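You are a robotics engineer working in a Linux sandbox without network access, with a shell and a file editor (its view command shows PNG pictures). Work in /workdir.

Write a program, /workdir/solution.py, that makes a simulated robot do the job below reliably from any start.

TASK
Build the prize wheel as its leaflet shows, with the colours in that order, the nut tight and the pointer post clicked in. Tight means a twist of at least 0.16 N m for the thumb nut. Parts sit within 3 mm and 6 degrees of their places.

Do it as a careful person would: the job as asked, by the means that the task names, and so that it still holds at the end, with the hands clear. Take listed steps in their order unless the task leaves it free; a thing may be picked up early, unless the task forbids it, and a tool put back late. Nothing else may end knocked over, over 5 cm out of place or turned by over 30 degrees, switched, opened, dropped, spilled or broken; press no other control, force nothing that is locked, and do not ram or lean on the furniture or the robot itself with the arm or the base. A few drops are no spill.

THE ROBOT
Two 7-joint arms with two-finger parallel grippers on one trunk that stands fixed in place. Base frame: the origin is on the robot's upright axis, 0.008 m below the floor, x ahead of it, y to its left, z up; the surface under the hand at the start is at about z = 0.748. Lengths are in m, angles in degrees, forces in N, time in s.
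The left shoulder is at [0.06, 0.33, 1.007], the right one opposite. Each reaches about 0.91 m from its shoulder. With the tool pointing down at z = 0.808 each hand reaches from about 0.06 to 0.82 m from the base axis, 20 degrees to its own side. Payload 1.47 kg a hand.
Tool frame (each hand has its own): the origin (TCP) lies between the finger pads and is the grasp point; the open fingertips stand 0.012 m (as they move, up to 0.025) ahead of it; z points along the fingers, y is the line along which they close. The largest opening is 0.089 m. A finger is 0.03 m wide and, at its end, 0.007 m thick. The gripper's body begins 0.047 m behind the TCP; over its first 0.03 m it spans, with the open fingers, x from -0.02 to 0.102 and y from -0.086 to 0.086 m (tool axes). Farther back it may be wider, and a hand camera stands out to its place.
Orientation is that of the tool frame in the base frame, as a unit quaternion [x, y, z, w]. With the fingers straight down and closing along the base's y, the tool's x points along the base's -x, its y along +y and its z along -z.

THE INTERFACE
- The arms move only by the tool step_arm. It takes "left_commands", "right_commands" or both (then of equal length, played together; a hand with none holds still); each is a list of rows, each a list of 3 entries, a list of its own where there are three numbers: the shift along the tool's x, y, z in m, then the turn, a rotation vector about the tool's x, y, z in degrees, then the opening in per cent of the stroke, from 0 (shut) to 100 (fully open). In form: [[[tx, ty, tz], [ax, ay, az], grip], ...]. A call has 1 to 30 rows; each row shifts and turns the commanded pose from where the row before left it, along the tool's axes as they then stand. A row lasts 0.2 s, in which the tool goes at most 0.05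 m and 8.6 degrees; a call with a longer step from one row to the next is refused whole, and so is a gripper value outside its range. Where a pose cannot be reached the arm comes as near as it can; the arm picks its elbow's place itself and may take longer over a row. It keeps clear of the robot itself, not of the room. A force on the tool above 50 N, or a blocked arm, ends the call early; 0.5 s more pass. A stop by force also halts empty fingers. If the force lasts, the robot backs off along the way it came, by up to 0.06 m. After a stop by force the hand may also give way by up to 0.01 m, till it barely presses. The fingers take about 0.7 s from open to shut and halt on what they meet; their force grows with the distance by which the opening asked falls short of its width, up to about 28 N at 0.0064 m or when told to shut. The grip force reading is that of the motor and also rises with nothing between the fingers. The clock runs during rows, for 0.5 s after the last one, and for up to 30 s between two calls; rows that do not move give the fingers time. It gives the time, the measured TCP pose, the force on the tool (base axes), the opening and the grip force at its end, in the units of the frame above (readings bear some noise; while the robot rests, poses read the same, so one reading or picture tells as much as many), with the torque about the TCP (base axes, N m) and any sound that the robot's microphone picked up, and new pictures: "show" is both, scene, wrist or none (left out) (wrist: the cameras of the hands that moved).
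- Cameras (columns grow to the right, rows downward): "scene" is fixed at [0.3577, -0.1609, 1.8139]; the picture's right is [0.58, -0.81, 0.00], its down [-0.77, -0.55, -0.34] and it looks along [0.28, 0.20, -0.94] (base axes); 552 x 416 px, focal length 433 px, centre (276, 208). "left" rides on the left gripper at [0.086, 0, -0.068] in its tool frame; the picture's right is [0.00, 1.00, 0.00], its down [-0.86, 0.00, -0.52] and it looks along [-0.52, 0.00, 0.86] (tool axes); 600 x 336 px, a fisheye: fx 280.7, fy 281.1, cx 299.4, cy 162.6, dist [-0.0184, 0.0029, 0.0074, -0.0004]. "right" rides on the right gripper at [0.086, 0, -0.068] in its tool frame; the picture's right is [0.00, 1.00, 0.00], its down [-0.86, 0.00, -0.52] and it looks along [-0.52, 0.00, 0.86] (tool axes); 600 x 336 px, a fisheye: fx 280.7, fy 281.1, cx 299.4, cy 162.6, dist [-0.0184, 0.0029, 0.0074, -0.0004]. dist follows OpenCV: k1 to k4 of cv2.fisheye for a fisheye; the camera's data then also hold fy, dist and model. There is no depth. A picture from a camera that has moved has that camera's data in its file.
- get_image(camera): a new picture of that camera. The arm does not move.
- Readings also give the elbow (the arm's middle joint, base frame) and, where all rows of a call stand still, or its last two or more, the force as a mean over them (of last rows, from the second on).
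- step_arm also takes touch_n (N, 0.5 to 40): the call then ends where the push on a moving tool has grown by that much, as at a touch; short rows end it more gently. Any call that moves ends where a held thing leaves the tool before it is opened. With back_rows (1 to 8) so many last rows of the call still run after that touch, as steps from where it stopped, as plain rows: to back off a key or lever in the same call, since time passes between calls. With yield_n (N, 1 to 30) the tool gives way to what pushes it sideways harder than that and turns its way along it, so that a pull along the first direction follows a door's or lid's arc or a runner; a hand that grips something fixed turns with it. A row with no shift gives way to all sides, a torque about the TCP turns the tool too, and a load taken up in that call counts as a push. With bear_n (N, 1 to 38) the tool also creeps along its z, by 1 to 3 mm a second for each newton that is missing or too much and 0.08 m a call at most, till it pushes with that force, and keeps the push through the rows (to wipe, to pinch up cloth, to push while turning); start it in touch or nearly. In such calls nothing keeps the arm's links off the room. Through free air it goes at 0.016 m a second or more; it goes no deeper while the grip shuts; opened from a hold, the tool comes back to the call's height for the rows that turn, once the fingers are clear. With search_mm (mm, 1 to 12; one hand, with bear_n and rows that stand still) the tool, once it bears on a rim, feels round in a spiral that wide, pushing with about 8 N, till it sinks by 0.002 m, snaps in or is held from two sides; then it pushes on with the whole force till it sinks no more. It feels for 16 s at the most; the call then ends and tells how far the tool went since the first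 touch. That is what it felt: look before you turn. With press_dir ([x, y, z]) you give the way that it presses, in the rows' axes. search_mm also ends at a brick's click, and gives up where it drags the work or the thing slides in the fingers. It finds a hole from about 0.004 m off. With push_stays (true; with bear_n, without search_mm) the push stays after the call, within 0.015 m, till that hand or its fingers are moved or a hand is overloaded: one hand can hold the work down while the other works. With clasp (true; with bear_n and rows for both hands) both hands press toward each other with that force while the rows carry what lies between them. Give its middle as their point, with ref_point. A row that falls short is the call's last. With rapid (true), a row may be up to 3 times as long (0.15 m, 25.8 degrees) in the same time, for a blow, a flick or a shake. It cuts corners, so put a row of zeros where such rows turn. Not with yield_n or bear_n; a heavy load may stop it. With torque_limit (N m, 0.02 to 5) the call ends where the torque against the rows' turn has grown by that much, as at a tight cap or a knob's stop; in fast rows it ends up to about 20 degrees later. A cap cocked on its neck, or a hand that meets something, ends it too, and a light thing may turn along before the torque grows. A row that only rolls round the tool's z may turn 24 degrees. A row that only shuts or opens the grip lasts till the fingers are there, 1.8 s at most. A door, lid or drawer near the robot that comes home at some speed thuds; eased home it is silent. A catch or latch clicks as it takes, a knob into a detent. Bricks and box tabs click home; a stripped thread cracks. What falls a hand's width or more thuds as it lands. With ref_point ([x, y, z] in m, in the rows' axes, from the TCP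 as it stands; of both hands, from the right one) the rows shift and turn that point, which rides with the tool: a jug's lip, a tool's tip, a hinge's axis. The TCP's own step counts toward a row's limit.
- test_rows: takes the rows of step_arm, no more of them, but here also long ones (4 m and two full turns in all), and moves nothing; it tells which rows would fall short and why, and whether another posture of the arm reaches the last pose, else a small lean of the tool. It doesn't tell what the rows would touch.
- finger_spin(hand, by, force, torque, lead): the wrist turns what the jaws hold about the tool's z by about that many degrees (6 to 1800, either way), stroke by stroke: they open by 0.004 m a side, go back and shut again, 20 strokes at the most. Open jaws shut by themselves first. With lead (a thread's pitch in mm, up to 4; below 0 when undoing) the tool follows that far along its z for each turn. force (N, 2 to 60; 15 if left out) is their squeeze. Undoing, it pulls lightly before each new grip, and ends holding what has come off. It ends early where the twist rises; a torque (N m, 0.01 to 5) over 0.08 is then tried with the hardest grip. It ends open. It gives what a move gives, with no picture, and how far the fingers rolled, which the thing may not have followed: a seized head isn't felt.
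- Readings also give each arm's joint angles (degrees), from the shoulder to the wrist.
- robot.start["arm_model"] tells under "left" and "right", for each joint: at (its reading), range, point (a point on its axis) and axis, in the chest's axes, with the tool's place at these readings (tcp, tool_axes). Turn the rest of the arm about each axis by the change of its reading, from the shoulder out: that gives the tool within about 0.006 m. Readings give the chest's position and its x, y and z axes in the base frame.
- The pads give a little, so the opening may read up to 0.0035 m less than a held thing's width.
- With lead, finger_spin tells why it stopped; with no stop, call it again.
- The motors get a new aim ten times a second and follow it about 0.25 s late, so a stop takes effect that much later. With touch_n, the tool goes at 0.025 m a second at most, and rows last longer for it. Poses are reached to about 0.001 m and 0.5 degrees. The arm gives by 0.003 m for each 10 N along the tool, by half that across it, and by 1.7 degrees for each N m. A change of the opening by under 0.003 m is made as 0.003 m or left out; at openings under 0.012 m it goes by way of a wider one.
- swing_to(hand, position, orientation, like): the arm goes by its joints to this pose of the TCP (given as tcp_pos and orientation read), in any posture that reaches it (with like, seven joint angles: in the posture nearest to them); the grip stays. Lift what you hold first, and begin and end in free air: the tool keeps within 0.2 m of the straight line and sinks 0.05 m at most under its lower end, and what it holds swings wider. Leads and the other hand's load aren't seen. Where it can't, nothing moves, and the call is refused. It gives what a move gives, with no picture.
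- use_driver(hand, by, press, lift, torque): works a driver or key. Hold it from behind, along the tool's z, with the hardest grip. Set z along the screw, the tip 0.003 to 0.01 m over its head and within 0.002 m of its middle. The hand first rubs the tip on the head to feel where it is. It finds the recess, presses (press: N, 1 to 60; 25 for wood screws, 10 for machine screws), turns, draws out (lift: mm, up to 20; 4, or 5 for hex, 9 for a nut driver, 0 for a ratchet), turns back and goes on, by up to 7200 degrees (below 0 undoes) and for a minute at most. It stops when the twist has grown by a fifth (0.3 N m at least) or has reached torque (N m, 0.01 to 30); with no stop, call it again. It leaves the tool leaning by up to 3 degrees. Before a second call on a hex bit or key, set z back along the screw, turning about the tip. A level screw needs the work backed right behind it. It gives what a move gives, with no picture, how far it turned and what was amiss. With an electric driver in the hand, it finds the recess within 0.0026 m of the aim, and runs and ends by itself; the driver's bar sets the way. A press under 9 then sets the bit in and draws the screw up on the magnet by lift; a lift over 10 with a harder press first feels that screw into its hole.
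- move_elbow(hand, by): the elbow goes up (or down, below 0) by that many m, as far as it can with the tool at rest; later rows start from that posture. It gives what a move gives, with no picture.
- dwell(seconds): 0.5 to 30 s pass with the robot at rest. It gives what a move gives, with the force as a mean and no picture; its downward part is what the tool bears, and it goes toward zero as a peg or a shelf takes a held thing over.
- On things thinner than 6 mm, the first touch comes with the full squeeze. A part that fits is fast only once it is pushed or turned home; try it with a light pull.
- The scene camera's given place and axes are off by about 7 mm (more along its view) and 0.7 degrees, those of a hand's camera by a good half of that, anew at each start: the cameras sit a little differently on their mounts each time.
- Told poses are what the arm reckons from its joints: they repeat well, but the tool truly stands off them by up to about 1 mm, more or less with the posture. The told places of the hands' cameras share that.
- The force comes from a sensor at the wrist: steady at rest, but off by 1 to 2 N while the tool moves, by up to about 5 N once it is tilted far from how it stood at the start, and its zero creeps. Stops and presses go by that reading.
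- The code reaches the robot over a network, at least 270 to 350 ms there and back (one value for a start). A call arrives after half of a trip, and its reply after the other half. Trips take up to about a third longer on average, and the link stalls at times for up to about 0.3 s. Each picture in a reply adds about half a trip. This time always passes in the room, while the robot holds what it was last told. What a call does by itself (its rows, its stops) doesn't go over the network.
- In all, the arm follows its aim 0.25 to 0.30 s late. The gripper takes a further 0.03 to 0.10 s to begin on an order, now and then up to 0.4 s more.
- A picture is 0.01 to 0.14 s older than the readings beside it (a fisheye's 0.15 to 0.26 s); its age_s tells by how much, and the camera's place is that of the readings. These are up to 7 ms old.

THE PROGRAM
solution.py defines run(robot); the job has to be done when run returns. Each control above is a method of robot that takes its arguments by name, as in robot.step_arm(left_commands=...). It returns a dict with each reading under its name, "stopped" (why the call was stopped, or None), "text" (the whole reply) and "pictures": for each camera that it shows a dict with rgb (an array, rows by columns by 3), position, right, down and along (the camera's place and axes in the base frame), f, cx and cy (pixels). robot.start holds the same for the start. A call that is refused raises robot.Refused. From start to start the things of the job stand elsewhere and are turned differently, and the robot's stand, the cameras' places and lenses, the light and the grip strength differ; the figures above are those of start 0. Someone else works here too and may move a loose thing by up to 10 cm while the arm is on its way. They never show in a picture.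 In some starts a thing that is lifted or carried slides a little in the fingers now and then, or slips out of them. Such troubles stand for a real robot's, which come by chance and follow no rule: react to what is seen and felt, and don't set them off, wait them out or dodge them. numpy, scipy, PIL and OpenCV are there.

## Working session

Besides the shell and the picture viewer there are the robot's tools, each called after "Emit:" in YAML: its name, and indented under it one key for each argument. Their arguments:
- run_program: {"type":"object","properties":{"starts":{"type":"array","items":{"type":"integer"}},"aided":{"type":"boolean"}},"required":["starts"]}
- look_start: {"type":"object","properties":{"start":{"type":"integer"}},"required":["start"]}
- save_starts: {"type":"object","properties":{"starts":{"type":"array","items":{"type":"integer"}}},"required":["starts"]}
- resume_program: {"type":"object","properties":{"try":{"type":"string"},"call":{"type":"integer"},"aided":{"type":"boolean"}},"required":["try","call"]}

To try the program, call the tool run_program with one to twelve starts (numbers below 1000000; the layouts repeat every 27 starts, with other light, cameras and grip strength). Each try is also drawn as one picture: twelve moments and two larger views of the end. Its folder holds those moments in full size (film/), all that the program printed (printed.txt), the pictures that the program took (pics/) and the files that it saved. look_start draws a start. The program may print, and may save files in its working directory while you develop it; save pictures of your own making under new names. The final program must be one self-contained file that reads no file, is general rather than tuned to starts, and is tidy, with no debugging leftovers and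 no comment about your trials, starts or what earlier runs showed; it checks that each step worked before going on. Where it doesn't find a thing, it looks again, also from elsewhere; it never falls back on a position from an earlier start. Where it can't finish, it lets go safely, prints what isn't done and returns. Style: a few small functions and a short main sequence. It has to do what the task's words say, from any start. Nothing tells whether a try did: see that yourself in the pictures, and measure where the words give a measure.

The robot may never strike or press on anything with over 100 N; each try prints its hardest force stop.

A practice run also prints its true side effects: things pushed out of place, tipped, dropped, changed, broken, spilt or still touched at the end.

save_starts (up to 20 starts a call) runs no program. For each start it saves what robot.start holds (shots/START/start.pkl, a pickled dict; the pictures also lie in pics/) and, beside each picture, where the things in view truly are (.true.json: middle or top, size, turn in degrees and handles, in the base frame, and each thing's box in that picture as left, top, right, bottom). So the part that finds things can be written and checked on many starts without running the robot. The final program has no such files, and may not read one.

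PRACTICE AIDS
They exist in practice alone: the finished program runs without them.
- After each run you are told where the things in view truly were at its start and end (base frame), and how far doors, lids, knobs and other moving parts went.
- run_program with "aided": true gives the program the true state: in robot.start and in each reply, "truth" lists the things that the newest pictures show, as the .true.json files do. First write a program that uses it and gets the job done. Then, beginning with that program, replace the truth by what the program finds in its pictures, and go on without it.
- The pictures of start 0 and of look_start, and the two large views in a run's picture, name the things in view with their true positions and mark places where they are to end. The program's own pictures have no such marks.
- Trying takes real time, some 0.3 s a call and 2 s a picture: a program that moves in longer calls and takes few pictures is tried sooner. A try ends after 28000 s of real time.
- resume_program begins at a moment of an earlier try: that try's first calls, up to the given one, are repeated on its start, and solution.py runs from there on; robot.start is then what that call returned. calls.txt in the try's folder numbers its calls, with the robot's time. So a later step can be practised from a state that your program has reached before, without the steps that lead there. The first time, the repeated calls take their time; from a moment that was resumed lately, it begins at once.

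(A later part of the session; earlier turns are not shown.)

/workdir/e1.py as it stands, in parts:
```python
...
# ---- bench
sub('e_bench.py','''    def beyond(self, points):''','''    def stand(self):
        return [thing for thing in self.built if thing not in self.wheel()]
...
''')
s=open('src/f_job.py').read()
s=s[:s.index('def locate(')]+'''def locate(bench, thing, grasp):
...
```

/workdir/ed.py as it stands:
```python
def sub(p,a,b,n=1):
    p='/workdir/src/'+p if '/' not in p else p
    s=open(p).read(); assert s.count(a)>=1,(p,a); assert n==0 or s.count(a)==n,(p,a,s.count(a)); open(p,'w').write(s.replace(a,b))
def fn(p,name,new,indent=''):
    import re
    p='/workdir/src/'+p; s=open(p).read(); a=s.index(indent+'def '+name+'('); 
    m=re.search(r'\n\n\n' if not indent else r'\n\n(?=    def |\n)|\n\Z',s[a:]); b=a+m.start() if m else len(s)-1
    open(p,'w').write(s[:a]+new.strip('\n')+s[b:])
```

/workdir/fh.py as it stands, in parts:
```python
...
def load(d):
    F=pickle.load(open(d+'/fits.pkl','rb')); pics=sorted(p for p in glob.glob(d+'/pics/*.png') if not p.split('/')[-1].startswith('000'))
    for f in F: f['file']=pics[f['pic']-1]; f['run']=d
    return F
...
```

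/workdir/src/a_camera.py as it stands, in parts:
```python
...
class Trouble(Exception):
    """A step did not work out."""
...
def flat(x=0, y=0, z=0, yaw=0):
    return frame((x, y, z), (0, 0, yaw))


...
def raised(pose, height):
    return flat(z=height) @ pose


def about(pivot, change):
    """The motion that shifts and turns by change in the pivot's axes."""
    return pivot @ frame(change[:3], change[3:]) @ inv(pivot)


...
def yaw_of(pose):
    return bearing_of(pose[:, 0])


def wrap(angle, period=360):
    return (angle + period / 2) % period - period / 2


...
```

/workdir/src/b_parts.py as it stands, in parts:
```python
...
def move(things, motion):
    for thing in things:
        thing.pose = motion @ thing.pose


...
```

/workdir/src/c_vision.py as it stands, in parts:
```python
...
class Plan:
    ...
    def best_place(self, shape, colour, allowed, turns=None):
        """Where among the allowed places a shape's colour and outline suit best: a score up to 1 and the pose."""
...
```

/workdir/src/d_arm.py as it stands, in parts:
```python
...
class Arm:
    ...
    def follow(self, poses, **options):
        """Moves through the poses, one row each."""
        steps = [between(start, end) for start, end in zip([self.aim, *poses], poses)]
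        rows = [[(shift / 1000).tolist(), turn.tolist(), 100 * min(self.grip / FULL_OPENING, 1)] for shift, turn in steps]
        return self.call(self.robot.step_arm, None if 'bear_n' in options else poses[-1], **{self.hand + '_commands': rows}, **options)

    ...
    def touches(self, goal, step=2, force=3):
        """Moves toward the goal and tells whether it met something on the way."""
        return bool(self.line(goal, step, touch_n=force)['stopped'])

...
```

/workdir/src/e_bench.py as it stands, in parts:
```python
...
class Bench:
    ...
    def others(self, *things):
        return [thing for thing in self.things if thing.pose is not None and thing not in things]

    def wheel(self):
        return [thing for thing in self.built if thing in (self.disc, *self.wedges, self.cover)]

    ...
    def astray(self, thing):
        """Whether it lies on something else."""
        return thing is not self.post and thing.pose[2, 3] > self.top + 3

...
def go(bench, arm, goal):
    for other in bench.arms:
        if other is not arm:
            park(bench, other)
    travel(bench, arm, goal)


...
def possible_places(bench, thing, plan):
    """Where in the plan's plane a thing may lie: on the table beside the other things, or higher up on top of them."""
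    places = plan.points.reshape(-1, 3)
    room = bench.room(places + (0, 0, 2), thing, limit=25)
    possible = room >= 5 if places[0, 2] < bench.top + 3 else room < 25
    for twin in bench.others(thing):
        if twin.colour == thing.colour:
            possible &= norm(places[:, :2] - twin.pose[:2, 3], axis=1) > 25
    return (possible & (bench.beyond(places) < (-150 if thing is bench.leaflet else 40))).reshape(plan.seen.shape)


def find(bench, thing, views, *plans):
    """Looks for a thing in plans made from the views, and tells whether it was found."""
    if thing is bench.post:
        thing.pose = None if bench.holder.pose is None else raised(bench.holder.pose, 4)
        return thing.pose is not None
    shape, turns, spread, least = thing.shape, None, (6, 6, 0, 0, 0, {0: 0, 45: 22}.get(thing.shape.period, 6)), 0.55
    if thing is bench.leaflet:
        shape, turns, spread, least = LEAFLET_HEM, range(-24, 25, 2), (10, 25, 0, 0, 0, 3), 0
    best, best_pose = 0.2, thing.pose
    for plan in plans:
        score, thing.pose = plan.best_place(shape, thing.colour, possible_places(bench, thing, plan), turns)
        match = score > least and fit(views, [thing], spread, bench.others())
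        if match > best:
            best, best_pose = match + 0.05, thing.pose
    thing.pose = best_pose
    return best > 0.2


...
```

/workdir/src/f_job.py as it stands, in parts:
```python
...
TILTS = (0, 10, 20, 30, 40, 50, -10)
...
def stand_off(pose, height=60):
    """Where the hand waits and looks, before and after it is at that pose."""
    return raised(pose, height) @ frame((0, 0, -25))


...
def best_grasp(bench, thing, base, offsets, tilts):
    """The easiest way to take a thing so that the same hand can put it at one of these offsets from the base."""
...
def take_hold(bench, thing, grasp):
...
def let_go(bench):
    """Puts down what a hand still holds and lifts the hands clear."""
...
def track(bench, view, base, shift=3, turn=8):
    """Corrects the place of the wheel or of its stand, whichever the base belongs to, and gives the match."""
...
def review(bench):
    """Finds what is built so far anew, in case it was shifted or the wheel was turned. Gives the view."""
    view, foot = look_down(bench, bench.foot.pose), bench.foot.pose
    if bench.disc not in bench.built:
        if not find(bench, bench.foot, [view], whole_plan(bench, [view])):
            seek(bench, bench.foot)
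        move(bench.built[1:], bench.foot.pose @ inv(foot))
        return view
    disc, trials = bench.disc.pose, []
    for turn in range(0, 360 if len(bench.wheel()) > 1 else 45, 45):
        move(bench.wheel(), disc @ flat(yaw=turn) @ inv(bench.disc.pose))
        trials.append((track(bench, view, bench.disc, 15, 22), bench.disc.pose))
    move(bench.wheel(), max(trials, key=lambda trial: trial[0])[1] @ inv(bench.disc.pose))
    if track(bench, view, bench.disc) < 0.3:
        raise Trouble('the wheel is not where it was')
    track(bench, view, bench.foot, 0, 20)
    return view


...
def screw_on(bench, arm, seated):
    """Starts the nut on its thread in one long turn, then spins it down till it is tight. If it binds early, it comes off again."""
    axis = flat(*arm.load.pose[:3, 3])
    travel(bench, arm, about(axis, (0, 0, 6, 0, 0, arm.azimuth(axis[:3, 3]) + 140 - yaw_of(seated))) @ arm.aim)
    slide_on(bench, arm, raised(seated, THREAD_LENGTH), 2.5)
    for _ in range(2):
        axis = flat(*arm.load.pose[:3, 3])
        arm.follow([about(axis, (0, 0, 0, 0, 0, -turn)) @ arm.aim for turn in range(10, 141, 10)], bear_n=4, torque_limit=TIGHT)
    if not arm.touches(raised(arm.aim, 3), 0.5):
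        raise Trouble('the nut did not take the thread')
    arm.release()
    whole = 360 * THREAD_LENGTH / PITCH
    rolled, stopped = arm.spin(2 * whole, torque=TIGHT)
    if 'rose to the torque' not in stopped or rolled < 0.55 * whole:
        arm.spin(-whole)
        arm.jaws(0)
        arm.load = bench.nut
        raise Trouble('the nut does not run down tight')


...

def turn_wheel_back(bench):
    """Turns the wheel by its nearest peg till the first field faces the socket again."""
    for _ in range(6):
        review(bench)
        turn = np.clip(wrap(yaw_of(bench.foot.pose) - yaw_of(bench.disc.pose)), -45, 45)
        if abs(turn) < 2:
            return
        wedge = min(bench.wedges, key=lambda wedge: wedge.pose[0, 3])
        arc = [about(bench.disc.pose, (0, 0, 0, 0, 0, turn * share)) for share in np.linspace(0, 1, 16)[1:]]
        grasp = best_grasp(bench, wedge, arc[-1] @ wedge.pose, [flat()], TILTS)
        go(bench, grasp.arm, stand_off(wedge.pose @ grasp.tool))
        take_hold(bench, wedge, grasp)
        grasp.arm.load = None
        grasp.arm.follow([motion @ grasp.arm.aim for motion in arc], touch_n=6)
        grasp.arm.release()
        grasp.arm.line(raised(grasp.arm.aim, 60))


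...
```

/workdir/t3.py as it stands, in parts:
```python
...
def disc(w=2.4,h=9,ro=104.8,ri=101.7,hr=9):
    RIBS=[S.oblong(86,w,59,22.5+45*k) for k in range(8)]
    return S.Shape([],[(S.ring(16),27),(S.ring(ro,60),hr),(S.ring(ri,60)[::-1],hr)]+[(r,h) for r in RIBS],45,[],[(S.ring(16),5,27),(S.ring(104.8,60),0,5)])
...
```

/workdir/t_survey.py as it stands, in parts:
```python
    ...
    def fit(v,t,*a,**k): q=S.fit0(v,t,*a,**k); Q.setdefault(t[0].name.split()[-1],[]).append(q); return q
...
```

```bash
cd /workdir && cat src/a_camera.py src/b_parts.py src/c_vision.py; cat src/z_dev.py mk.sh lg.sh ed.py
```

```text
"""Builds the prize wheel. Lengths are in mm and angles in degrees; a pose is a 4x4 matrix in the base frame."""
from collections import namedtuple

import cv2
import numpy as np
from numpy.linalg import inv, norm
from scipy.spatial import ConvexHull
from scipy.spatial.transform import Rotation


class Trouble(Exception):
    """A step did not work out."""


# ---------------------------------------------------------------- poses

def frame(shift=(0, 0, 0), turn=(0, 0, 0)):
    pose = np.eye(4)
    pose[:3, :3], pose[:3, 3] = cv2.Rodrigues(np.radians(turn))[0], shift
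    return pose


def flat(x=0, y=0, z=0, yaw=0):
    return frame((x, y, z), (0, 0, yaw))


def tool_pose(x, y, z, yaw, tilt):
    """The tool pointing down with its camera toward yaw, the fingers leaning that way by tilt."""
    return flat(x, y, z, yaw) @ frame(turn=(180, 0, 0)) @ frame(turn=(0, tilt, 0))


def raised(pose, height):
    return flat(z=height) @ pose


def about(pivot, change):
    """The motion that shifts and turns by change in the pivot's axes."""
    return pivot @ frame(change[:3], change[3:]) @ inv(pivot)


def between(start, end):
    """The shift and the turn that lead from start to end, in the axes of start."""
    step = inv(start) @ end
    return step[:3, 3], Rotation.from_matrix(step[:3, :3]).as_rotvec(degrees=True)


def apply(pose, points):
    return np.asarray(points) @ pose[:3, :3].T + pose[:3, 3]


def bearing_of(vector):
    return np.degrees(np.arctan2(vector[1], vector[0]))


def yaw_of(pose):
    return bearing_of(pose[:, 0])


def wrap(angle, period=360):
    return (angle + period / 2) % period - period / 2


def apart(a, b):
    return norm(a[:2, 3] - b[:2, 3])


def unit(vectors):
    return vectors / (norm(vectors, axis=-1, keepdims=True) + 1e-12)


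def lattice(*axes):
    return np.stack(np.meshgrid(*axes, indexing='ij'), -1).reshape(-1, len(axes)).astype(float)


def fingertip(opening):
    """How far the fingertips stand ahead of the TCP."""
    return np.sqrt(55 ** 2 - (opening / 2 - 9) ** 2) - 30


# ---------------------------------------------------------------- pictures

class View:
    """A picture from an arm's camera."""

    def __init__(self, picture, arm):
        self.lens, self.mount, self.bias = picture, arm.mount, arm.bias
        self.told = frame(np.multiply(picture['position'], 1000))
        self.told[:3, :3] = np.transpose([picture[axis] for axis in ('right', 'down', 'along')])
        rgb = cv2.GaussianBlur(np.float32(picture['rgb']) / 255, (0, 0), 0.7)
        self.lab, self.tone = cv2.cvtColor(rgb, cv2.COLOR_RGB2Lab), np.log(rgb + 0.02)
        self.clear = np.zeros(rgb.shape[:2], np.uint8)
        cv2.circle(self.clear[3:-20], (int(picture['cx']), int(picture['cy'])), 275, 1, -1)
        margin = 0.5 if arm.mount.any() else 7
        pad, tip, half = arm.opening / 2 - margin, fingertip(arm.opening) + margin, 15 + margin
        finger = np.vstack([lattice((-half, half), (pad, pad + 2 * margin + thick), [tip - back]) for thick, back in ((8, 0), (18, 52))])
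        knuckle = lattice((-20, 20), (pad + 4, pad + 48), (-47, tip - 42))
        for part in (finger, knuckle, finger * (1, -1, 1), knuckle * (1, -1, 1)):
            cv2.fillConvexPoly(self.clear, cv2.convexHull(np.int32(self.project(apply(arm.pose, part)))), 0)

    def camera(self):
        return frame(self.bias) @ self.told @ frame(self.mount[:3], self.mount[3:])

    def shows(self, points):
        return sample(self.clear, self.project(points)[None], cv2.INTER_NEAREST)[0] > 0

    def tones(self, points):
        """The colours of those of the points that it shows."""
        return sample(self.tone, self.project(points)[None])[0, self.shows(points)]

    def project(self, points):
        x, y, z = np.moveaxis(apply(inv(self.camera()), points), -1, 0)
        radius = np.hypot(x, y) + 1e-9
        angle = np.arctan2(radius, z)
        scale = angle * np.polyval([*self.lens['dist'][::-1], 1], angle ** 2) / radius
        return np.stack([self.lens['cx'] + self.lens['f'] * scale * x, self.lens['cy'] + self.lens['fy'] * scale * y], -1)


def sample(image, pixels, method=cv2.INTER_LINEAR):
    return cv2.remap(image, np.float32(pixels), None, method)


# ---------------------------------------------------------------- the kit

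def ring(radius, count=32):
    angles = np.arange(count) * 2 * np.pi / count
    return radius / np.cos(np.pi / count) * np.c_[np.cos(angles), np.sin(angles)]


def oblong(length, width, x=0, yaw=0):
    corners = np.array([(-1, -1, 0), (1, -1, 0), (1, 1, 0), (-1, 1, 0)]) * (length / 2, width / 2, 0)
    return apply(flat(yaw=yaw) @ flat(x), corners)[:, :2]


def level(outline, height):
    return np.c_[outline, np.full(len(outline), height)]


class Shape:
    """Convex prisms (outline, bottom, top), further edges (outline, heights), and fillers: prisms whose edges don't show.

    It looks the same after a turn by period (0: round). Its grips tell, for turns of the hand about its z axis,
    its width between the pads, how far above its underside the fingertips stay, and what speaks against that grip.
    """

    def __init__(self, prisms, lines=(), period=360, grips=(), fillers=(), stand=np.eye(4)):
        self.period, self.grips = period, grips
        loops = [level(outline, height) for outline, *heights in [*prisms, *lines] for height in heights]
        sides = [side for loop in loops for side in zip(loop, np.roll(loop, -1, 0))]
        for outline, bottom, top in prisms:
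            if len(outline) < 5 and top - bottom > 10:
                sides += zip(level(outline, bottom), level(outline, top))
        marks = [(a + (b - a) * (i + 0.5) / count, unit(b - a)) for a, b in sides
                 for count in [max(1, int(norm(b - a) ** 0.6 - 1))] for i in range(count)]
        self.points = apply(stand, [point for point, _ in marks])
        self.ahead = apply(stand, [point + 0.1 * tangent for point, tangent in marks])
        self.corners = [apply(stand, np.vstack([level(outline, z) for z in heights])) for outline, *heights in [*prisms, *fillers]]
        faces = [np.unique(ConvexHull(corners).equations.round(5), axis=0) for corners in self.corners]
        self.faces, self.firsts = np.vstack(faces), np.cumsum([0] + [len(f) for f in faces[:-1]])
        self.radius, self.height = np.hypot(*np.vstack(self.corners)[:, :2].T).max(), np.vstack(self.corners)[:, 2].max()


class Thing:
    def __init__(self, name, shape, colour):
        self.name, self.shape, self.colour, self.pose = name, shape, colour, None

    def outside(self, points):
        """How far the points lie outside each of its faces."""
        return apply(inv(self.pose), points) @ self.shape.faces[:, :3].T + self.shape.faces[:, 3]

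    def distance(self, points):
        return np.maximum.reduceat(self.outside(points), self.shape.firsts, 1).min(1)

    def hides(self, points, eye):
        near, far = self.outside(points) + 0.2, self.outside([eye]) + 0.2
        crossing = near / (near - far + 1e-9)
        enter = np.maximum.reduceat(np.where(near > far, crossing, 0), self.shape.firsts, 1)
        leave = np.minimum.reduceat(np.where(near > far, 1, crossing), self.shape.firsts, 1)
        return (np.maximum(enter, 0) < leave).any(1)


def move(things, motion):
    for thing in things:
        thing.pose = motion @ thing.pose


def all_round(width, floor, blind=0):
    """Grips on a round shank; blind is the drawback of having the camera on the side of the x axis."""
    return [(turn, width, floor, blind * max(np.cos(np.radians(turn)), 0)) for turn in range(0, 360, 15)]


def by_faces(turn, width, floor, drawback=0, skews=(0,)):
    return [(turn + side + skew, width, floor, drawback + abs(skew) * 1.5) for side in (0, 180) for skew in skews]


PEG_RADIUS, SOCKET_RADIUS, SPINDLE_TOP = 88.8, 125.7, 70
THREAD_LENGTH, PITCH, TIGHT = 7.5, 1.25, 0.22
FOOT = Shape([(ring(79.8, 60), 0, 10), (oblong(62, 30, 108.5), 0, 7), (oblong(23.8, 28, SOCKET_RADIUS), 0, 23),
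              (ring(4, 12), 0, SPINDLE_TOP)], [(oblong(14.3, 19.4, SOCKET_RADIUS), 23)])
BEARING = Shape([(ring(19.8), 0, 10)], [(ring(4.2, 12), 10)], 0, all_round(39.8, 1.5))
RIBS = [oblong(86, 2.7, 59, 22.5 + 45 * k) for k in range(8)]
DISC = Shape([], [(ring(16), 27), (ring(105.1, 60), 10), (ring(102, 60)[::-1], 10)] + [(rib, 10.2) for rib in RIBS], 45, all_round(32, 12),
             [(ring(16), 5, 27), (ring(105, 60), 0, 8)])
WEDGE = Shape([(np.array([(19.5, 6.5), (19.5, -6.5), *[(100.2 * np.cos(a), 100.2 * np.sin(a)) for a in np.linspace(-0.379, 0.379, 9)]])
                - (PEG_RADIUS, 0), 0, 6)], grips=all_round(12, 8.5, 6), fillers=[(ring(6, 10), 0, 24)])
COVER = Shape([(ring(25.9), 0, 18.3)], [(ring(3.8, 12)[::-1], 18.3)], 0, all_round(51.8, 3))
NUT = Shape([(ring(14.3), 6, 16)], [(ring(4, 12), 16)], 0, all_round(29, 3), [(ring(8, 12), 0, 6)])
POST = Shape([(oblong(12, 18), 0, 56), (oblong(6, 10), 56, 69.5)], period=180, grips=by_faces(0, 18, 32))
POINTER = Shape([(oblong(22.2, 24.2), 0, 15.5), (np.array([(11, -11.8), (52.5, 0), (11, 11.8)]), 0, 4)], [(oblong(6.6, 10)[::-1], 15.5)],
                grips=by_faces(0, 24, 2, 0, (0, -12, 12, -24, 24)) + by_faces(90, 22, 6, 15, (0, -12, 12, -24, 24)))
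HOLDER = Shape([(oblong(40, 80), 0, 14)], period=180)
LEAFLET = Shape([(np.array([(-96, 0), (97, 0), (38, 265)]), -210, 210)], stand=frame(turn=(90, 0, 0)))
LEAFLET_HEM = Shape([(oblong(24, 424, -85), 0, 1)])


# ---------------------------------------------------------------- measuring by edges

# Which way the colour (in Lab) changes on entering a thing of that colour; for the others, any change is an edge.
ENTERING = {'red': (0, 0.85, 0.5), 'yellow': (0, 0, 1), 'green': (0, -0.85, 0.5), 'blue': (0, 0, -1), 'white': (1, 0, 0)}


def visible_edges(view, things, others):
    """Points on the things' edges that the view can show, points a little further along, and the change of colour there."""
    points = np.vstack([apply(thing.pose, thing.shape.points) for thing in things])
    ahead = np.vstack([apply(thing.pose, thing.shape.ahead) for thing in things])
    entering = np.array([ENTERING.get(thing.colour, (0, 0, 0)) for thing in things for _ in thing.shape.points])
    shown = view.shows(points)
    for thing in {*things, *others}:
        shown[shown] = ~thing.hides(points[shown], view.camera()[:3, 3])
    return points[shown], ahead[shown], entering[shown]


def edge_peaks(view, pixels, across, entering, reach):
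    """The four strongest colour steps on a line through each pixel: where they lie and how much they count."""
    steps = np.arange(-reach - 1, reach + 1.1, 0.5)
    line = pixels[:, None] + steps[:, None] * across[:, None]
    strip = sum(sample(view.lab, line + across[:, None, ::-1] * (k, -k), cv2.INTER_CUBIC) for k in (-1, 0, 1)) / 3
    change = strip[:, 2:] - strip[:, :-2]
    slope = np.where(entering.any(1)[:, None], (change * entering[:, None]).sum(2).clip(0), norm(change, axis=2))
    before, here, after = slope[:, :-2], slope[:, 1:-1], slope[:, 2:]
    peak = here * (here >= before) * (here > after) * sample(view.clear, line[:, 2:-2], cv2.INTER_NEAREST)
    place = steps[2:-2] + np.clip((before - after) / np.minimum(before - 2 * here + after, -1e-6), -1, 1) / 4
    best = np.argsort(-peak, 1)[:, :4]
    strength = np.take_along_axis(peak, best, 1) ** 2
    return np.take_along_axis(place, best, 1), strength / (strength + 6)


def best_match(slopes, places, weights, reach):
    """The unknowns (in units of their spread) that put the most points on edges, and each point's match."""
    guesses = np.random.default_rng(0).uniform(-1.2, 1.2, (40, slopes.shape[1]))
    guesses[0] = 0
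    for blur in np.geomspace(max(reach / 6, 0.7), 0.7, 10):
        misses = places - (guesses @ slopes.T)[..., None]
        matches = weights * np.exp(-0.5 * (misses / blur) ** 2)
        miss, match = np.take_along_axis(misses, matches.argmax(2)[..., None], 2)[..., 0], matches.max(2)
        stiffness = slopes.T * match[:, None] @ slopes + np.eye(slopes.shape[1])
        guesses += np.linalg.solve(stiffness, (match * miss @ slopes - guesses)[..., None])[..., 0]
    best = np.argmax(match.sum(1) - (guesses ** 2).sum(1))
    return guesses[best], match[best]


def fit(views, things, spread, others=(), pivot=None, mount_spread=(0,) * 6):
    """Moves the things as one until their edges lie on those in the views, and gives the share that do.

    spread bounds the shift and the turn in the pivot's axes; with mount_spread the camera's mount is fitted too.
    """
    pivot = things[0].pose if pivot is None else pivot
    spread = np.array([*spread, *mount_spread], float)
    for share in (1, 0.5, 0.25):
        changes, rows = np.diag(spread * share)[spread > 0], []
        for view in views:
            points, ahead, entering = visible_edges(view, things, others)
            if len(points) < 12:
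                continue
            pixels = view.project(points)
            across = unit(view.project(ahead) - pixels)[:, ::-1] * (1, -1)
            moves = [about(view.camera(), -change[6:]) @ about(pivot, change[:6]) for change in changes / 100]
            slopes = np.transpose([((view.project(apply(move, points)) - pixels) * across).sum(1) * 100 for move in moves])
            reach = int(min(2 + 1.3 * norm(slopes, axis=1).max(), 40))
            rows.append((slopes, *edge_peaks(view, pixels, across, entering, reach)))
        if not rows:
            return 0
        amounts, match = best_match(*map(np.vstack, zip(*rows)), reach)
        change = amounts @ changes
        views[0].mount += change[6:]
        move(things, about(pivot, change[:6]))
    return match.mean()


# ---------------------------------------------------------------- finding by colour and outline

# Bounds of hue, chroma and lightness, all taken against the table's own colour.
COLOURS = {
    'red': ((15, 48), (0.35, 9), (-9, 9)),
    'yellow': ((68, 100), (0.35, 9), (-9, 9)),
    'green': ((125, 178), (0.18, 9), (-9, 9)),
    'blue': ((-140, -90), (0.12, 9), (-9, 9)),
    'wood': ((52, 71), (0.3, 0.9), (-9, 9)),
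    'black': ((-180, 180), (0, 0.25), (-9, 0)),
    'white': ((35, 90), (0.09, 0.3), (-0.2, 9)),
    'paper': ((35, 90), (0.09, 0.3), (-0.2, 9)),
    'steel': ((20, 100), (0.05, 0.35), (-0.7, 9)),
    'table': ((-180, 180), (0, 0.06), (-0.6, 0.25)),
}
CELL = 2


def edge_field(image, faint):
    """Two channels that tell the direction of the edges in an image, whatever their contrast."""
    across, down = (np.atleast_3d(cv2.Scharr(image, -1, *order)) / 32 for order in ((1, 0), (0, 1)))
    field = np.dstack([(across ** 2 - down ** 2).sum(2), (2 * across * down).sum(2)])
    return field / (norm(field, axis=2, keepdims=True) + np.float32(faint ** 2))


def overlap(image, pattern):
    return cv2.filter2D(image, -1, pattern, borderType=cv2.BORDER_CONSTANT)


def has_colour(tone, colour):
    red, green, blue = np.moveaxis(tone, -1, 0)
    tint = (red - green, (red + green) / 2 - blue)
    hue, chroma, lightness = bearing_of(tint), np.hypot(*tint), (red + green + blue) / 3
    inside = np.all([(low <= value) & (value <= high) for value, (low, high) in zip((hue, chroma, lightness), COLOURS[colour])], 0)
    glare = (lightness > 0.2) & (chroma < 0.3) & (colour in ('steel', 'white', 'paper'))
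    return inside | glare


class Plan:
    """What some views show of low things on a level plane, as seen from straight above."""

    def __init__(self, views, middle, half):
        xs, ys = (np.arange(-h, h, CELL) + m for h, m in zip(half, middle))
        self.points = lattice(xs, ys, [middle[2]]).reshape(len(xs), len(ys), 3)
        tone = edges = total = 0
        for view in views:
            pixels = view.project(self.points + (0, 0, 8))
            weight = sample(view.clear, pixels, cv2.INTER_NEAREST) * unit(view.camera()[:3, 3] - self.points)[..., 2] ** 12
            weight = np.float32(weight[..., None])
            image = sample(view.tone, pixels)
            tone, edges, total = tone + weight * image, edges + weight * edge_field(image, 0.04), total + weight
        self.seen, self.edges = total[..., 0] > 1e-7, cv2.GaussianBlur(edges / (total + 1e-12), (0, 0), 0.7)
        self.tone = tone / (total + 1e-12)

    def mask(self, colour):
        """Where the colour is; black counts by its depth, so that it stands out from a shadow too."""
        return np.float32(has_colour(self.tone, colour) * self.seen * (-2 * self.tone.mean(2) if colour == 'black' else 1))

    def best_place(self, shape, colour, allowed, turns=None):
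        """Where among the allowed places a shape's colour and outline suit best: a score up to 1 and the pose."""
        turns = np.arange(0, shape.period or 1, 6) if turns is None else turns
        mask, half, found = self.mask(colour), int(shape.radius / CELL) + 8, []
        for turn in turns:
            inside = np.zeros((2 * half + 1,) * 2, np.float32)
            for corners in shape.corners:
                outline = apply(flat(yaw=turn), corners)[:, 1::-1] / CELL + half
                cv2.fillConvexPoly(inside, cv2.convexHull(np.int32(outline * 16)), 1, shift=4)
            around = cv2.dilate(inside, np.ones((11, 11))) - cv2.dilate(inside, np.ones((5, 5)))
            rim = edge_field(cv2.GaussianBlur(inside, (0, 0), 0.8), 0.4)
            rim /= norm(rim, axis=2).sum()
            filled = overlap(mask, inside / inside.sum() - around / around.sum()).clip(0, 1)
            edged = sum(map(overlap, cv2.split(self.edges), cv2.split(rim))).clip(0)
            score = allowed * np.sqrt(filled * edged) / overlap(np.float32(self.seen), inside / inside.sum()).clip(0.7)
            found.append((score.max(), flat(*self.points.reshape(-1, 3)[score.argmax()], turn)))
        return max(found, key=lambda place: place[0])


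# ================= development only =================
import pickle, time, traceback, os
np.set_printoptions(suppress=True, precision=1, linewidth=220)
_D = dict(n=0, t=0, truth=[], log=None, bench=None, img={}, depth=0)
def LOG(*a):
    if _D['log'] is None: _D['log'] = open('log.txt', 'w')
    print(*a, file=_D['log'], flush=True)
class _Robot:
    def __init__(s, r): s.r = r; s.start = r.start; s.Refused = r.Refused
    def __getattr__(s, name):
        def call(**kw):
            _D['n'] += 1
            hand = kw.get('hand') or ('left' if 'left_commands' in kw else 'right')
            opts = {k: v for k, v in kw.items() if k not in ('hand', 'left_commands', 'right_commands', 'position', 'orientation', 'like', 'press_dir')}
            try: r = getattr(s.r, name)(**kw)
            except s.Refused as e:
                LOG('   #', _D['n'], name, hand, 'REFUSED', e, kw); raise
            _D['pics'] = _D.get('pics', 0) + len(r.get('pictures') or ())
            if r.get('truth'): _D['truth'] = r['truth']
            if 'time_s' not in r: return r
            ex = [l[:150] for l in r['text'].split('\n') if l and not l.startswith(('left_', 'right_', 'chest', 'time_s', 'picture', 'truth')) and 'joints allow' not in l]
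            LOG('   #', _D['n'], r['time_s'], name[:5], hand[0], len(kw.get(hand + '_commands', [])) or '', opts or '', np.array(r[hand + '_tcp_pos']) * 1000, 'F', r[hand + '_ft_force'], 'Tz', r[hand + '_wrist_torque'][2], 'w', round(r[hand + '_grip_width'] * 1000, 1),
                np.int32(r[hand + '_joint angles']) if name == 'swing_to' else '', ex or '')
            if any('heard' in l and 'snap' not in l for l in ex): print('#', _D['n'], [l for l in ex if 'heard' in l])
            return r
        return call
def _true(thing):
    best = None
    for t in _D['truth']:
        n = t['name']
        if not all(w in n for w in thing.name.split()) or (thing.name == 'pointer' and 'post' in n): continue
        c = np.array(t['centre']) * 1000; p = flat(c[0], c[1], t['foot_top_z'][0] * 1000, t['yaw'] + 90)
        p = p @ (flat(-30.3) if 'foot' in n else flat(28.8) if 'wedge' in n else flat(yaw=180) @ flat(-20.3) if n == 'red pointer' else flat())
        if best is None or apart(p, thing.pose) < best[0]: best = apart(p, thing.pose), p, t
    if best is None: return ''
    return f"err {(thing.pose - best[1])[:3, 3]} {wrap(yaw_of(thing.pose) - yaw_of(best[1]), thing.shape.period or .01):.1f} tilt {best[2]['tilt']}"
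_view_init = View.__init__
def _vi(self, picture, arm):
    _view_init(self, picture, arm); self.state = dict(mount=arm.mount.copy(), bias=arm.bias.copy(), pose=arm.pose, opening=arm.opening, hand=arm.hand, lens={k: v for k, v in picture.items() if k != 'rgb'})
View.__init__ = _vi
_fit = fit
def fit(views, things, spread, others=(), pivot=None, **kw):
    if len(views) == 1 and _D['bench']:
        b = _D['bench']; _D.setdefault('fits', []).append(dict(n=_D['n'], pic=_D['pics'], arm=views[0].state, things=[b.things.index(t) for t in things], poses=[t.pose for t in b.things],
                                                               spread=spread, others=[b.things.index(t) for t in others], pivot=pivot, truth=_D['truth'], top=b.top))
    p0 = things[0].pose; pv = p0 if pivot is None else pivot
    q = _fit(views, things, spread, others, pivot, **kw)
    LOG('  fit', things[0].name, len(things), round(q, 2), *between(pv, things[0].pose @ inv(p0) @ pv), 'at', things[0].pose[:3, 3], round(yaw_of(things[0].pose), 1), _true(things[0]) if len(views) == 1 else '', views[0].mount.round(2).tolist() if kw else '')
    if len(views) == 1:
        v = views[0]; key = _D['n']
        if key not in _D['img']:
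            img = ((v.lens['rgb'][..., ::-1] / 255.) ** .75 * 255).astype(np.uint8); img[v.clear == 0] = img[v.clear == 0] * (1, .7, .7)
            _D['img'] = {key: cv2.resize(img, None, fx=2, fy=2, interpolation=cv2.INTER_CUBIC)}; col = (255, 0, 255)
        else: col = (255, 255, 0)
        img = _D['img'][key]
        for u in (v.project(visible_edges(v, things, others)[0]) + .5) * 2 - .5: cv2.circle(img, (int(round(u[0])), int(round(u[1]))), 1, col, -1)
        cv2.imwrite(f'fit_{key:03d}.jpg', img[::-1, ::-1][:, 200:1000])
    return q
_best_place = Plan.best_place
def _bp(self, shape, colour, *a):
    r = _best_place(self, shape, colour, *a); LOG('  place', colour, round(shape.radius), round(float(r[0]), 2), r[1][:3, 3], round(yaw_of(r[1]))); return r
Plan.best_place = _bp
def _wrap(name):
    f = globals()[name]
    def g(*a, **k):
        what = ' '.join(x.name if isinstance(x, Thing) else x.hand for x in a if isinstance(x, (Thing, Arm)))
        t = time.process_time(); LOG('>', name, what)
        if isinstance(a[0], Bench): _D['bench'] = a[0]
        if name == 'assemble': _save(a[0])
        try: r = f(*a, **k)
        except Trouble as e:
            if not getattr(e, 'said', 0): e.said = 1; LOG('! TROUBLE', name, what, e); print('#', _D['n'], end=' ')
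            raise
        if name == 'read_leaflet': _D['colours'] = r
        if isinstance(r, Grasp): LOG('<', name, what, round(r.cost, 1), r.arm and (r.arm.hand, round(bearing_of(r.tool[:, 1]) + 90), round(bearing_of((-r.tool[2, 2], r.tool[2, 0])))), 'cpu', round(time.process_time() - t, 1))
        elif isinstance(r, (bool, np.bool_, float, str)) or name == 'read_leaflet': LOG('<', name, what, r)
        return r
    globals()[name] = g
def _save(b):
    pickle.dump(dict(colours=_D.get('colours'), top=b.top, axes=b.axes, hw=b.half_width, poses=[t.pose for t in b.things], built=[b.things.index(t) for t in b.built],
                     arms=[(a.mount, a.bias, a.table_tone) for a in b.arms]), open(f"state_{_D['n']:03d}.pkl", 'wb'))
for _n in 'survey feel_table calibrate read_leaflet assemble fetch best_grasp locate seek take_hold set_down bring slide_on lay_in screw_on click_in check_seat let_go review turn_wheel_back lift_clear'.split(): _wrap(_n)
_RESUME = None
if _RESUME:
    _S = pickle.loads(_RESUME); _todo = _S['built'][1:]; _assemble = assemble
    def survey(b):
        b.top, b.axes, b.half_width = _S['top'], _S['axes'], _S['hw']
        for t, p in zip(b.things, _S['poses']): t.pose = p
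        for a, v in zip(b.arms, _S['arms']): a.mount, a.bias, a.table_tone = v
        _D['n'] = _S['n']
    def read_leaflet(b): return _S.get('colours') or ['red', 'yellow', 'blue', 'green'] * 2
    def assemble(b, *a, **k):
        if _todo: b.built.append(b.things[_todo.pop(0)])
        else: _assemble(b, *a, **k)
_run = run
def run(robot):
    try: _run(_Robot(robot))
    except Exception: LOG(traceback.format_exc()); print(traceback.format_exc()[-700:])
    pickle.dump(_D.get('fits'), open('fits.pkl', 'wb'))
    print('calls', _D['n'], 'cpu', round(time.process_time()))
#!/bin/bash
# mk.sh [final | runs/X/state_N.pkl]
cd /workdir; cat src/[a-y]_*.py > solution.py; [ "$1" = final ] || cat src/z_dev.py >> solution.py
python - "$1" <<'P'
import sys,ast,pickle,re
s=open('/workdir/solution.py').read(); a=sys.argv[1]
if a.endswith('.pkl'):
    d=pickle.load(open(a,'rb')); d['n']=int(re.search(r'state_(\d+)',a)[1]); s=s.replace('_RESUME = None','_RESUME = %r'%pickle.dumps(d)); open('/workdir/solution.py','w').write(s)
ast.parse(s); print(s.count('\n'),'lines')
P
#!/bin/bash
# lg.sh run from [to]
L=$(ls -d /workdir/runs/$1/ | tail -1)log.txt
sed -n "/$2/,/${3:-ZZZZ}/p" $L | grep -v "^   #.* swing [lr] .*\] *$\|^> \|  place" | sed 's/; the commanded pose.*//; s/; the comm.*//; s/the force on the tool changed by as much as was asked/TOUCH/; s/ (\(left\|right\) hand)//; s/the \(left\|right\) tool went since the first touch/went/; s/ step_//; s/stopped in //; s/^   //' | tr -d "'{}\"" | tr -s ' ' | cut -c1-${W:-190}
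def sub(p,a,b,n=1):
    p='/workdir/src/'+p if '/' not in p else p
    s=open(p).read(); assert s.count(a)>=1,(p,a); assert n==0 or s.count(a)==n,(p,a,s.count(a)); open(p,'w').write(s.replace(a,b))
def fn(p,name,new,indent=''):
    import re
    p='/workdir/src/'+p; s=open(p).read(); a=s.index(indent+'def '+name+'('); 
    m=re.search(r'\n\n\n' if not indent else r'\n\n(?=    def |\n)|\n\Z',s[a:]); b=a+m.start() if m else len(s)-1
    open(p,'w').write(s[:a]+new.strip('\n')+s[b:])
```

```bash
cd /workdir && W=230 ./lg.sh 020_start10 "> screw_on" "> let_go" | head -40; echo; W=230 ./lg.sh 020_start9 "> screw_on" "> turn_wheel_back" | head -40
```

```text
# 322 666.0 l 13 touch_n: 3 [618.6 -87.4 843.7] F [0.4, 0.0, 0.2] Tz -0.01 w 29.7 [row 12: TOUCH
# 323 669.8 l 14 bear_n: 4, torque_limit: 0.22 [619.3 -88.7 843.3] F [-3.8, 5.1, 2.7] Tz 0.01 w 29.7 
# 324 673.4 l 14 bear_n: 4, torque_limit: 0.22 [617.8 -87.8 843.1] F [0.2, 1.5, 4.2] Tz 0.01 w 29.7 
# 325 675.5 l 6 touch_n: 3 [617.8 -87.8 843.1] F [2.8, 0.6, 0.5] Tz -0.03 w 29.7 
! TROUBLE screw_on left the nut did not take the thread
# 326 677.0 l 6 touch_n: 7 [617.8 -87.8 843.1] F [2.6, 0.8, 0.5] Tz -0.03 w 29.7 [row 3: TOUCH
# 327 678.3 l 1 [616.1 -88.8 843.5] F [-0.2, 0.3, -0.1] Tz -0.02 w 41.6 
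! TROUBLE lift_clear left a part is stuck

# 334 671.5 l 13 touch_n: 3 [629.3 -21.2 832.4] F [-3.0, 3.3, -1.0] Tz -0.01 w 29.2 [row 11: TOUCH
# 335 674.3 l 10 bear_n: 4 [629. -21. 830.6] F [-3.6, 2.5, 4.0] Tz -0.02 w 29.2 
# 336 678.0 l 14 bear_n: 4, torque_limit: 0.22 [627.6 -19.5 830. ] F [-3.5, 3.0, 3.0] Tz 0.04 w 28.8 
# 337 681.6 l 14 bear_n: 4, torque_limit: 0.22 [629.6 -20.1 829.6] F [-4.4, 3.2, 2.8] Tz 0.03 w 28.8 
# 338 682.9 l 7 touch_n: 3 [629.6 -20.1 829.6] F [-4.4, 4.0, 2.4] Tz -0.03 w 28.8 [row 2: TOUCH
# 339 684.1 l 1 [630. -21. 829.7] F [-1.2, -0.1, 0.1] Tz 0.01 w 40.8 
# 340 744.5 finge l by: 900, lead: 1.25, torque: 0.22 [628.5 -20.4 826.6] F [-1.1, 0.2, 0.2] Tz 0.0 w 43.2 [fingers rolled: 900.0, strokes: 6]
# 341 807.9 finge l by: 900, lead: 1.25, torque: 0.22 [628.1 -20.4 825.6] F [-0.6, -0.1, 0.6] Tz 0.01 w 42.0 [fingers rolled: 900.0, strokes: 6]
# 342 831.9 finge l by: 900, lead: 1.25, torque: 0.22 [628.4 -20.2 825.5] F [-1.0, -0.1, 0.0] Tz 0.01 w 42.0 [fingers rolled: 95.0, strokes: 3, stopped: the twist at the wrist rose to the torque asked for]
# 343 833.6 l 4 [628.1 -19.7 855.5] F [-1.1, 0.3, 0.1] Tz 0.01 w 42.0 
# 344 835.1 l 3 [627.7 -20.4 910.8] F [-0.7, 0.3, 0.9] Tz 0.01 w 88.4 
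# 345 836.4 l 2 show: wrist [628. -20.3 910.7] F [-0.8, 0.3, 0.3] Tz 0.01 w 88.4 
 fit disc 10 0.77 [0. 0.3 0. ] [0. 0. 0.] at [628.5 -19.6 763.4] -1.6 err [0.5 0.4 0.4] 0.4 tilt 0 
 fit nut 1 0.72 [-0.1 0.1 0. ] [0. 0. 0.] at [628.4 -19.6 794.9] -1.6 err [-0.6 0.4 -0.1] -0.0 tilt 0 
 fit disc 10 0.77 [-0. -0. 0.] [ 0. 0. -0.] at [628.5 -19.6 763.4] -1.6 err [0.5 0.4 0.4] 0.4 tilt 0 
```

```bash
cd /workdir && cp -r src src_bak2 && python - <<'E'
from ed import *
sub('f_job.py',"""    if not arm.touches(raised(arm.aim, 3), 0.5):
        raise Trouble('the nut did not take the thread')
""","""    arm.touches(raised(arm.aim, 8), 0.5)
    if arm.load.pose[2, 3] > axis[2, 3] + 2.5:
        raise Trouble('the nut did not take the thread')
""")
sub('f_job.py',"trials.append((track(bench, view, bench.disc, 15, 22), bench.disc.pose))","trials.append((track(bench, view, bench.disc, 15, 22) - abs(wrap(turn)) / 2000, bench.disc.pose))")
fn('f_job.py','turn_wheel_back','''
def turn_wheel(bench, turn):
    """Turns the wheel by its nearest peg."""
    wedge = min(bench.wedges, key=lambda wedge: wedge.pose[0, 3])
    arc = [about(bench.disc.pose, (0, 0, 0, 0, 0, turn * share)) for share in np.linspace(0, 1, 16)[1:]]
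    grasp = best_grasp(bench, wedge, arc[-1] @ wedge.pose, [flat()], TILTS)
    go(bench, grasp.arm, stand_off(wedge.pose @ grasp.tool))
    take_hold(bench, wedge, grasp)
    grasp.arm.load = None
    grasp.arm.follow([motion @ grasp.arm.aim for motion in arc], touch_n=6)
    move(bench.wheel(), arc[-1])


def set_wheel_straight(bench):
    """Has the first field face the socket, as in the leaflet, should the wheel have turned on its bearing."""
    for _ in range(5):
        try:
            let_go(bench)
            review(bench)
            turn = wrap(yaw_of(bench.foot.pose) - yaw_of(bench.disc.pose))
            if abs(turn) < 3:
                return
            turn_wheel(bench, np.clip(turn, -45, 45))
        except Trouble as trouble:
            print('Mishap:', trouble)
    let_go(bench)
''')
sub('f_job.py',"    turn_wheel_back(bench)\n","    set_wheel_straight(bench)\n")
sub('z_dev.py',"turn_wheel_back","set_wheel_straight turn_wheel")
sub('e_bench.py',"""    places = plan.points.reshape(-1, 3)
    room = bench.room(places + (0, 0, 2), thing, limit=25)
    possible = room >= 5 if places[0, 2] < bench.top + 3 else room < 25
    for twin in bench.others(thing):
        if twin.colour == thing.colour:
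            possible &= norm(places[:, :2] - twin.pose[:2, 3], axis=1) > 25
""","""    places = plan.points.reshape(-1, 3) + (0, 0, 2)
    room = bench.room(places, thing, limit=25)
    possible = room >= 5 if places[0, 2] < bench.top + 5 else room < 25
    possible &= bench.room(places, thing, *(other for other in bench.things if other.colour != thing.colour)) > 12
""")
sub('e_bench.py',"""    best, best_pose = 0.2, thing.pose
    for plan in plans:
        score, thing.pose = plan.best_place(shape, thing.colour, possible_places(bench, thing, plan), turns)
        match = score > least and fit(views, [thing], spread, bench.others())
        if match > best:
            best, best_pose = match + 0.05, thing.pose
""","""    best, best_pose = 0.2, thing.pose
    for plan in plans:
        score, thing.pose = plan.best_place(shape, thing.colour, possible_places(bench, thing, plan), turns)
        match = score > least and fit(views, [thing], spread, bench.others()) - 0.2 * (len(plans) > 1 and bench.astray(thing))
        if match > best:
            best, best_pose = match, thing.pose
""")
E
./mk.sh; grep -h "  fit" runs/020_start3/log.txt | grep -v "fit disc\|fit foot" | sed -n 30,80p | cut -c1-150; cat t_survey.py
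```

```text
1234 lines
  fit bearing 1 0.62 [-1.   0.4  0. ] [-0. -0.  0.] at [637.4  36.2 827.7] -0.4 err [-1.6  0.2 -0.3] 0.0 tilt 0 
  fit bearing 1 0.73 [-0.  -0.2  0. ] [0. 0. 0.] at [638.5  35.6 751.2] -0.7 err [-0.5  0.6  0.2] -0.0 tilt 0 
  fit red wedge 1 0.66 [-2.   1.2  0. ] [0.  0.  2.8] at [666.  172.2 735.2] -3.2 err [-0.8 -0.3  0.2] -0.2 tilt 0 
  fit red wedge 1 0.54 [-1.4  0.6 -0. ] [ 0.  -0.   0.1] at [725.7  24.4 794.3] -6.5 err [-2.   0.4  0.3] -0.5 tilt 0 
  fit red wedge 1 0.93 [ 0.4 -0.4  0. ] [ 0.   0.  -0.1] at [726.4  22.6 766.2] -6.9 err [-1.1  0.1  0.2] 0.1 tilt 0 
  fit yellow wedge 1 0.9 [0.8 0.5 0. ] [0.  0.  1.9] at [430.7 295.8 735.2] -106.1 err [-1.4 -0.5  0.2] -0.1 tilt 0 
  fit yellow wedge 1 0.78 [-0.2 -0.1 -0. ] [-0.  -0.  -0.2] at [707.5  89.8 794.1] 38.2 err [-0.2  0.1  0.1] 0.2 tilt 0 
  fit yellow wedge 1 0.84 [0.8 0.1 0. ] [0.  0.  0.1] at [708.6  89.6 766.2] 38.1 err [-1.1 -0.2  0.2] 0.1 tilt 0 
  fit blue wedge 1 0.6 [0.1 1.  0. ] [ 0.   0.  -1.6] at [409.4 103.8 735.2] -7.6 err [-1.1  0.8  0.2] 0.4 tilt 0 
  fit blue wedge 1 0.46 [ 0.2 -0.2  0. ] [0.  0.  0.2] at [648.3 122.4 794.1] 82.9 err [-1.7 -0.1  0.1] 0.9 tilt 0 
  fit blue wedge 1 0.86 [0.  0.1 0. ] [ 0.   0.  -0.1] at [648.8 122.8 766.2] 82.7 err [-1.2  0.2  0.2] 0.7 tilt 0 
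  fit green wedge 1 0.87 [ 0.4 -1.7  0. ] [ 0.   0.  -1.9] at [495.9 215.8 735.2] 166.1 err [-1.1 -0.1  0.2] 0.1 tilt 0 
  fit green wedge 1 0.72 [0.3 0.2 0. ] [-0.  0. -0.] at [582.4 104.2 794.1] 128.0 err [-0.9  0.6  0.1] 0.0 tilt 0 
  fit green wedge 1 0.89 [-0.1  0.1  0. ] [ 0.   0.  -0.1] at [582.  104.6 766.2] 128.0 err [-1.3  1.   0.2] -0.0 tilt 0 
  fit red wedge 1 0.88 [0.1 0.5 0. ] [0.  0.  2.2] at [653.6 280.9 735.2] -177.8 err [-1.6 -0.1  0.2] 0.2 tilt 0 
  fit red wedge 1 0.58 [-1.   0.5  0. ] [-0.   0.  -0.1] at [547.7  45.8 793.8] 173.1 err [-1.7  1.2 -0.2] 0.1 tilt 0 
  fit red wedge 1 0.94 [-0.3 -0.1  0. ] [ 0.   0.  -0.1] at [548.5  44.9 766.2] 172.9 err [-0.9  0.3  0.2] -0.1 tilt 0 
  fit yellow wedge 1 0.7 [ 1.1 -3.2  0. ] [ 0.   0.  -2.7] at [500.  503.  735.2] 147.3 err [-0.8  0.4  0.2] 0.3 tilt 0 
  fit yellow wedge 1 0.89 [-0.2  2.1  0. ] [0. 0. 3.] at [499.  504.2 735.2] 147.0 err [-0.9 -0.5  0.2] -0.0 tilt 0 
  fit yellow wedge 1 0.23 [-2.5 -5.1  0. ] [ 0.   0.  -2.5] at [485.2  77.  741.2] -98.5 err [-224.5  -11.8  -24.8] -136.5 tilt 0 
  fit yellow wedge 1 0.46 [ 0.7 -9.   0. ] [ 0.   0.  -4.4] at [507.6 133.1 767.2] 1.6 err [-202.    44.4    1.2] -36.4 tilt 0 
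  fit yellow wedge 1 0.67 [ 1.8 -4.1  0. ] [ 0.   0.  -3.1] at [499.8 505.  735.2] 146.9 err [0.  0.4 0.2] -0.1 tilt 0 
  fit yellow wedge 1 0.6 [1.  0.5 0. ] [-0.  -0.  -0.9] at [566.7 -21.5 794.3] -143.0 err [-0.6  0.3  3.3] -1.0 tilt 2 
  fit yellow wedge 1 0.81 [0.8 0.3 0. ] [0.  0.  0.6] at [566.4 -22.3 766.2] -141.2 err [-1.2 -0.2  0.2] -0.2 tilt 0 
  fit blue wedge 1 0.58 [ 1.6 -2.3  0. ] [0.  0.  0.6] at [706.7 389.  735.2] -167.4 err [-1.2  1.5  0.2] -0.4 tilt 0 
  fit blue wedge 1 0.58 [0.5 0.2 0. ] [-0.  -0.   0.5] at [627.1 -54.9 794.9] -96.3 err [-1.9  0.8 -0.1] -0.3 tilt 0 
  fit blue wedge 1 0.74 [-0.5 -0.   0. ] [0. 0. 0.] at [626.7 -54.6 766.2] -96.7 err [-0.8  0.   0.2] 0.3 tilt 0 
  fit green wedge 1 0.9 [0.4 0.4 0. ] [0.  0.  2.4] at [858.6 249.6 735.2] -141.6 err [-1.   0.7  0.2] -0.6 tilt 0 
  fit green wedge 1 0.88 [0.4 0.  0. ] [-0.  0. -0.] at [693.1 -35.7 794.4] -51.7 err [-0.6 -0.   0.4] 0.3 tilt 0 
  fit green wedge 1 0.86 [-0.7  0.1  0. ] [0.  0.  0.1] at [692.1 -35.9 766.2] -51.6 err [-0.7 -0.2  0.2] 0.4 tilt 0 
  fit cover 1 0.7 [ 4.1 -3.3  0. ] [0. 0. 0.] at [493.8  99.8 735.2] 0.0 err [-0.2 -0.2  0.2] -0.0 tilt 0 
  fit cover 1 0.37 [-0.1 -0.5  0. ] [-0. -0. -0.] at [636.5  33.2 827.1] -6.7 err [-0.5 -0.8  0.1] 0.0 tilt 0 
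  fit cover 1 0.47 [0.5 0.2 0. ] [0. 0. 0.] at [637.8  34.2 774.2] -6.7 err [-0.2  0.2  0.2] 0.0 tilt 0 
  fit nut 1 0.74 [2.7 0.7 0. ] [0. 0. 0.] at [554.9 332.4 735.2] 0.0 err [-1.1  0.4  0.2] -0.0 tilt 0 
  fit nut 1 0.62 [-0.4  1.  -0. ] [0. 0. 0.] at [636.9  35.4 827.3] -6.7 err [-1.1  0.4  0.3] -0.0 tilt 0 
  fit nut 1 0.72 [-0.1  0.1  0. ] [ 0.  0. -0.] at [636.8  34.3 792.7] -6.7 err [-1.2  0.3 -0.3] -0.0 tilt 0 
  fit post 2 0.69 [-0.4  0.3  0. ] [0.  0.  0.1] at [771.7 -75.4 739.2] -0.7 err [-1.3  0.6  0.2] 0.3 tilt 0 
  fit post 1 0.56 [0.2 0.3 0. ] [0. 0. 0.] at [771.9 -75.2 739.2] -0.7 err [-1.1  0.8  0.2] 0.3 tilt 0 
  fit post 1 0.71 [ 0.6 -0.2  0. ] [-0. -0. -0.] at [764.1  33.2 780.3] -0.3 err [-0.9  0.2  0.3] 0.7 tilt 1 
  fit post 1 0.71 [-0.4  0.1  0. ] [0. 0. 0.] at [763.8  33.8 743.2] -0.4 err [-1.2  0.8  0.2] -0.4 tilt 0 
  fit pointer 1 0.66 [-0.9  1.6  0. ] [ 0.   0.  -3.3] at [ 709.5 -246.7  735.2] 110.7 err [-0.8  0.3  0.2] -0.3 tilt 0 
  fit pointer 1 0.5 [-0.  1.  0.] [-0.  0.  0.] at [764.5  34.1 834.3] 179.3 err [-0.8  1.4  0.3] 0.3 tilt 0 
  fit pointer 1 0.71 [0.3 0.3 0. ] [ 0.   0.  -0.7] at [763.9  33.5 799.2] 179.0 err [-1.4  0.8  0.2] -0.0 tilt 0 
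from fh import *
import json,re
for d in sorted(glob.glob(f'runs/{sys.argv[1]}*')):
    pics=iter(sorted(p for p in glob.glob(d+'/pics/*.png') if not p.split('/')[-1].startswith('000')))
    L=open(d+'/log.txt').read(); H=iter(map(float,re.findall(r'< feel_table \w+ (\S+)',L)))
    def view(arm):
        p=next(pics); j=json.load(open(p[:-3]+'json')); j['rgb']=cv2.imread(p)[...,::-1]; assert arm.hand in p
        R=np.transpose([j[k] for k in('right','down','along')])@np.array([[0,1,0],[-.857,0,-.515],[-.515,0,.857]]); arm.pose=np.eye(4); arm.pose[:3,:3]=R; arm.pose[:3,3]=np.array(j['position'])*1000-R@(86,0,-68)+arm.bias
        return S.View(j,arm)
    S.Arm.view=view; S.go=lambda *a:None
    def ft(b,a,plan):
        bare=cv2.distanceTransform(cv2.medianBlur(np.uint8(plan.mask('table')),5),cv2.DIST_L2,3)*2; i=np.argmax(bare.clip(0,55)-np.linalg.norm(plan.points[...,:2]-(500,0),axis=2)/8)
        if a.hand=='right': print(d[5:],'spot',plan.points.reshape(-1,3)[i][:2],round(bare.ravel()[i]),round(b.room(plan.points.reshape(-1,3)[i:i+1],limit=99)[0]),end=' ')
        return next(H)
    S.feel_table=ft; Q={}
    if not hasattr(S,'fit0'): S.fit0=S.fit
    def fit(v,t,*a,**k): q=S.fit0(v,t,*a,**k); Q.setdefault(t[0].name.split()[-1],[]).append(q); return q
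    S.fit=fit
    b=S.Bench(types.SimpleNamespace(start=START)); S.survey(b); c=S.read_leaflet(b)
    print(str(c) in L,b.leaflet.pose[:2,3].round(),re.findall(r'fit leaflet.* at \[ ?(\S+ +\S+)',L)[-1],{k[:3]:round(float(min(v)),2) for k,v in Q.items()},flush=True)
```

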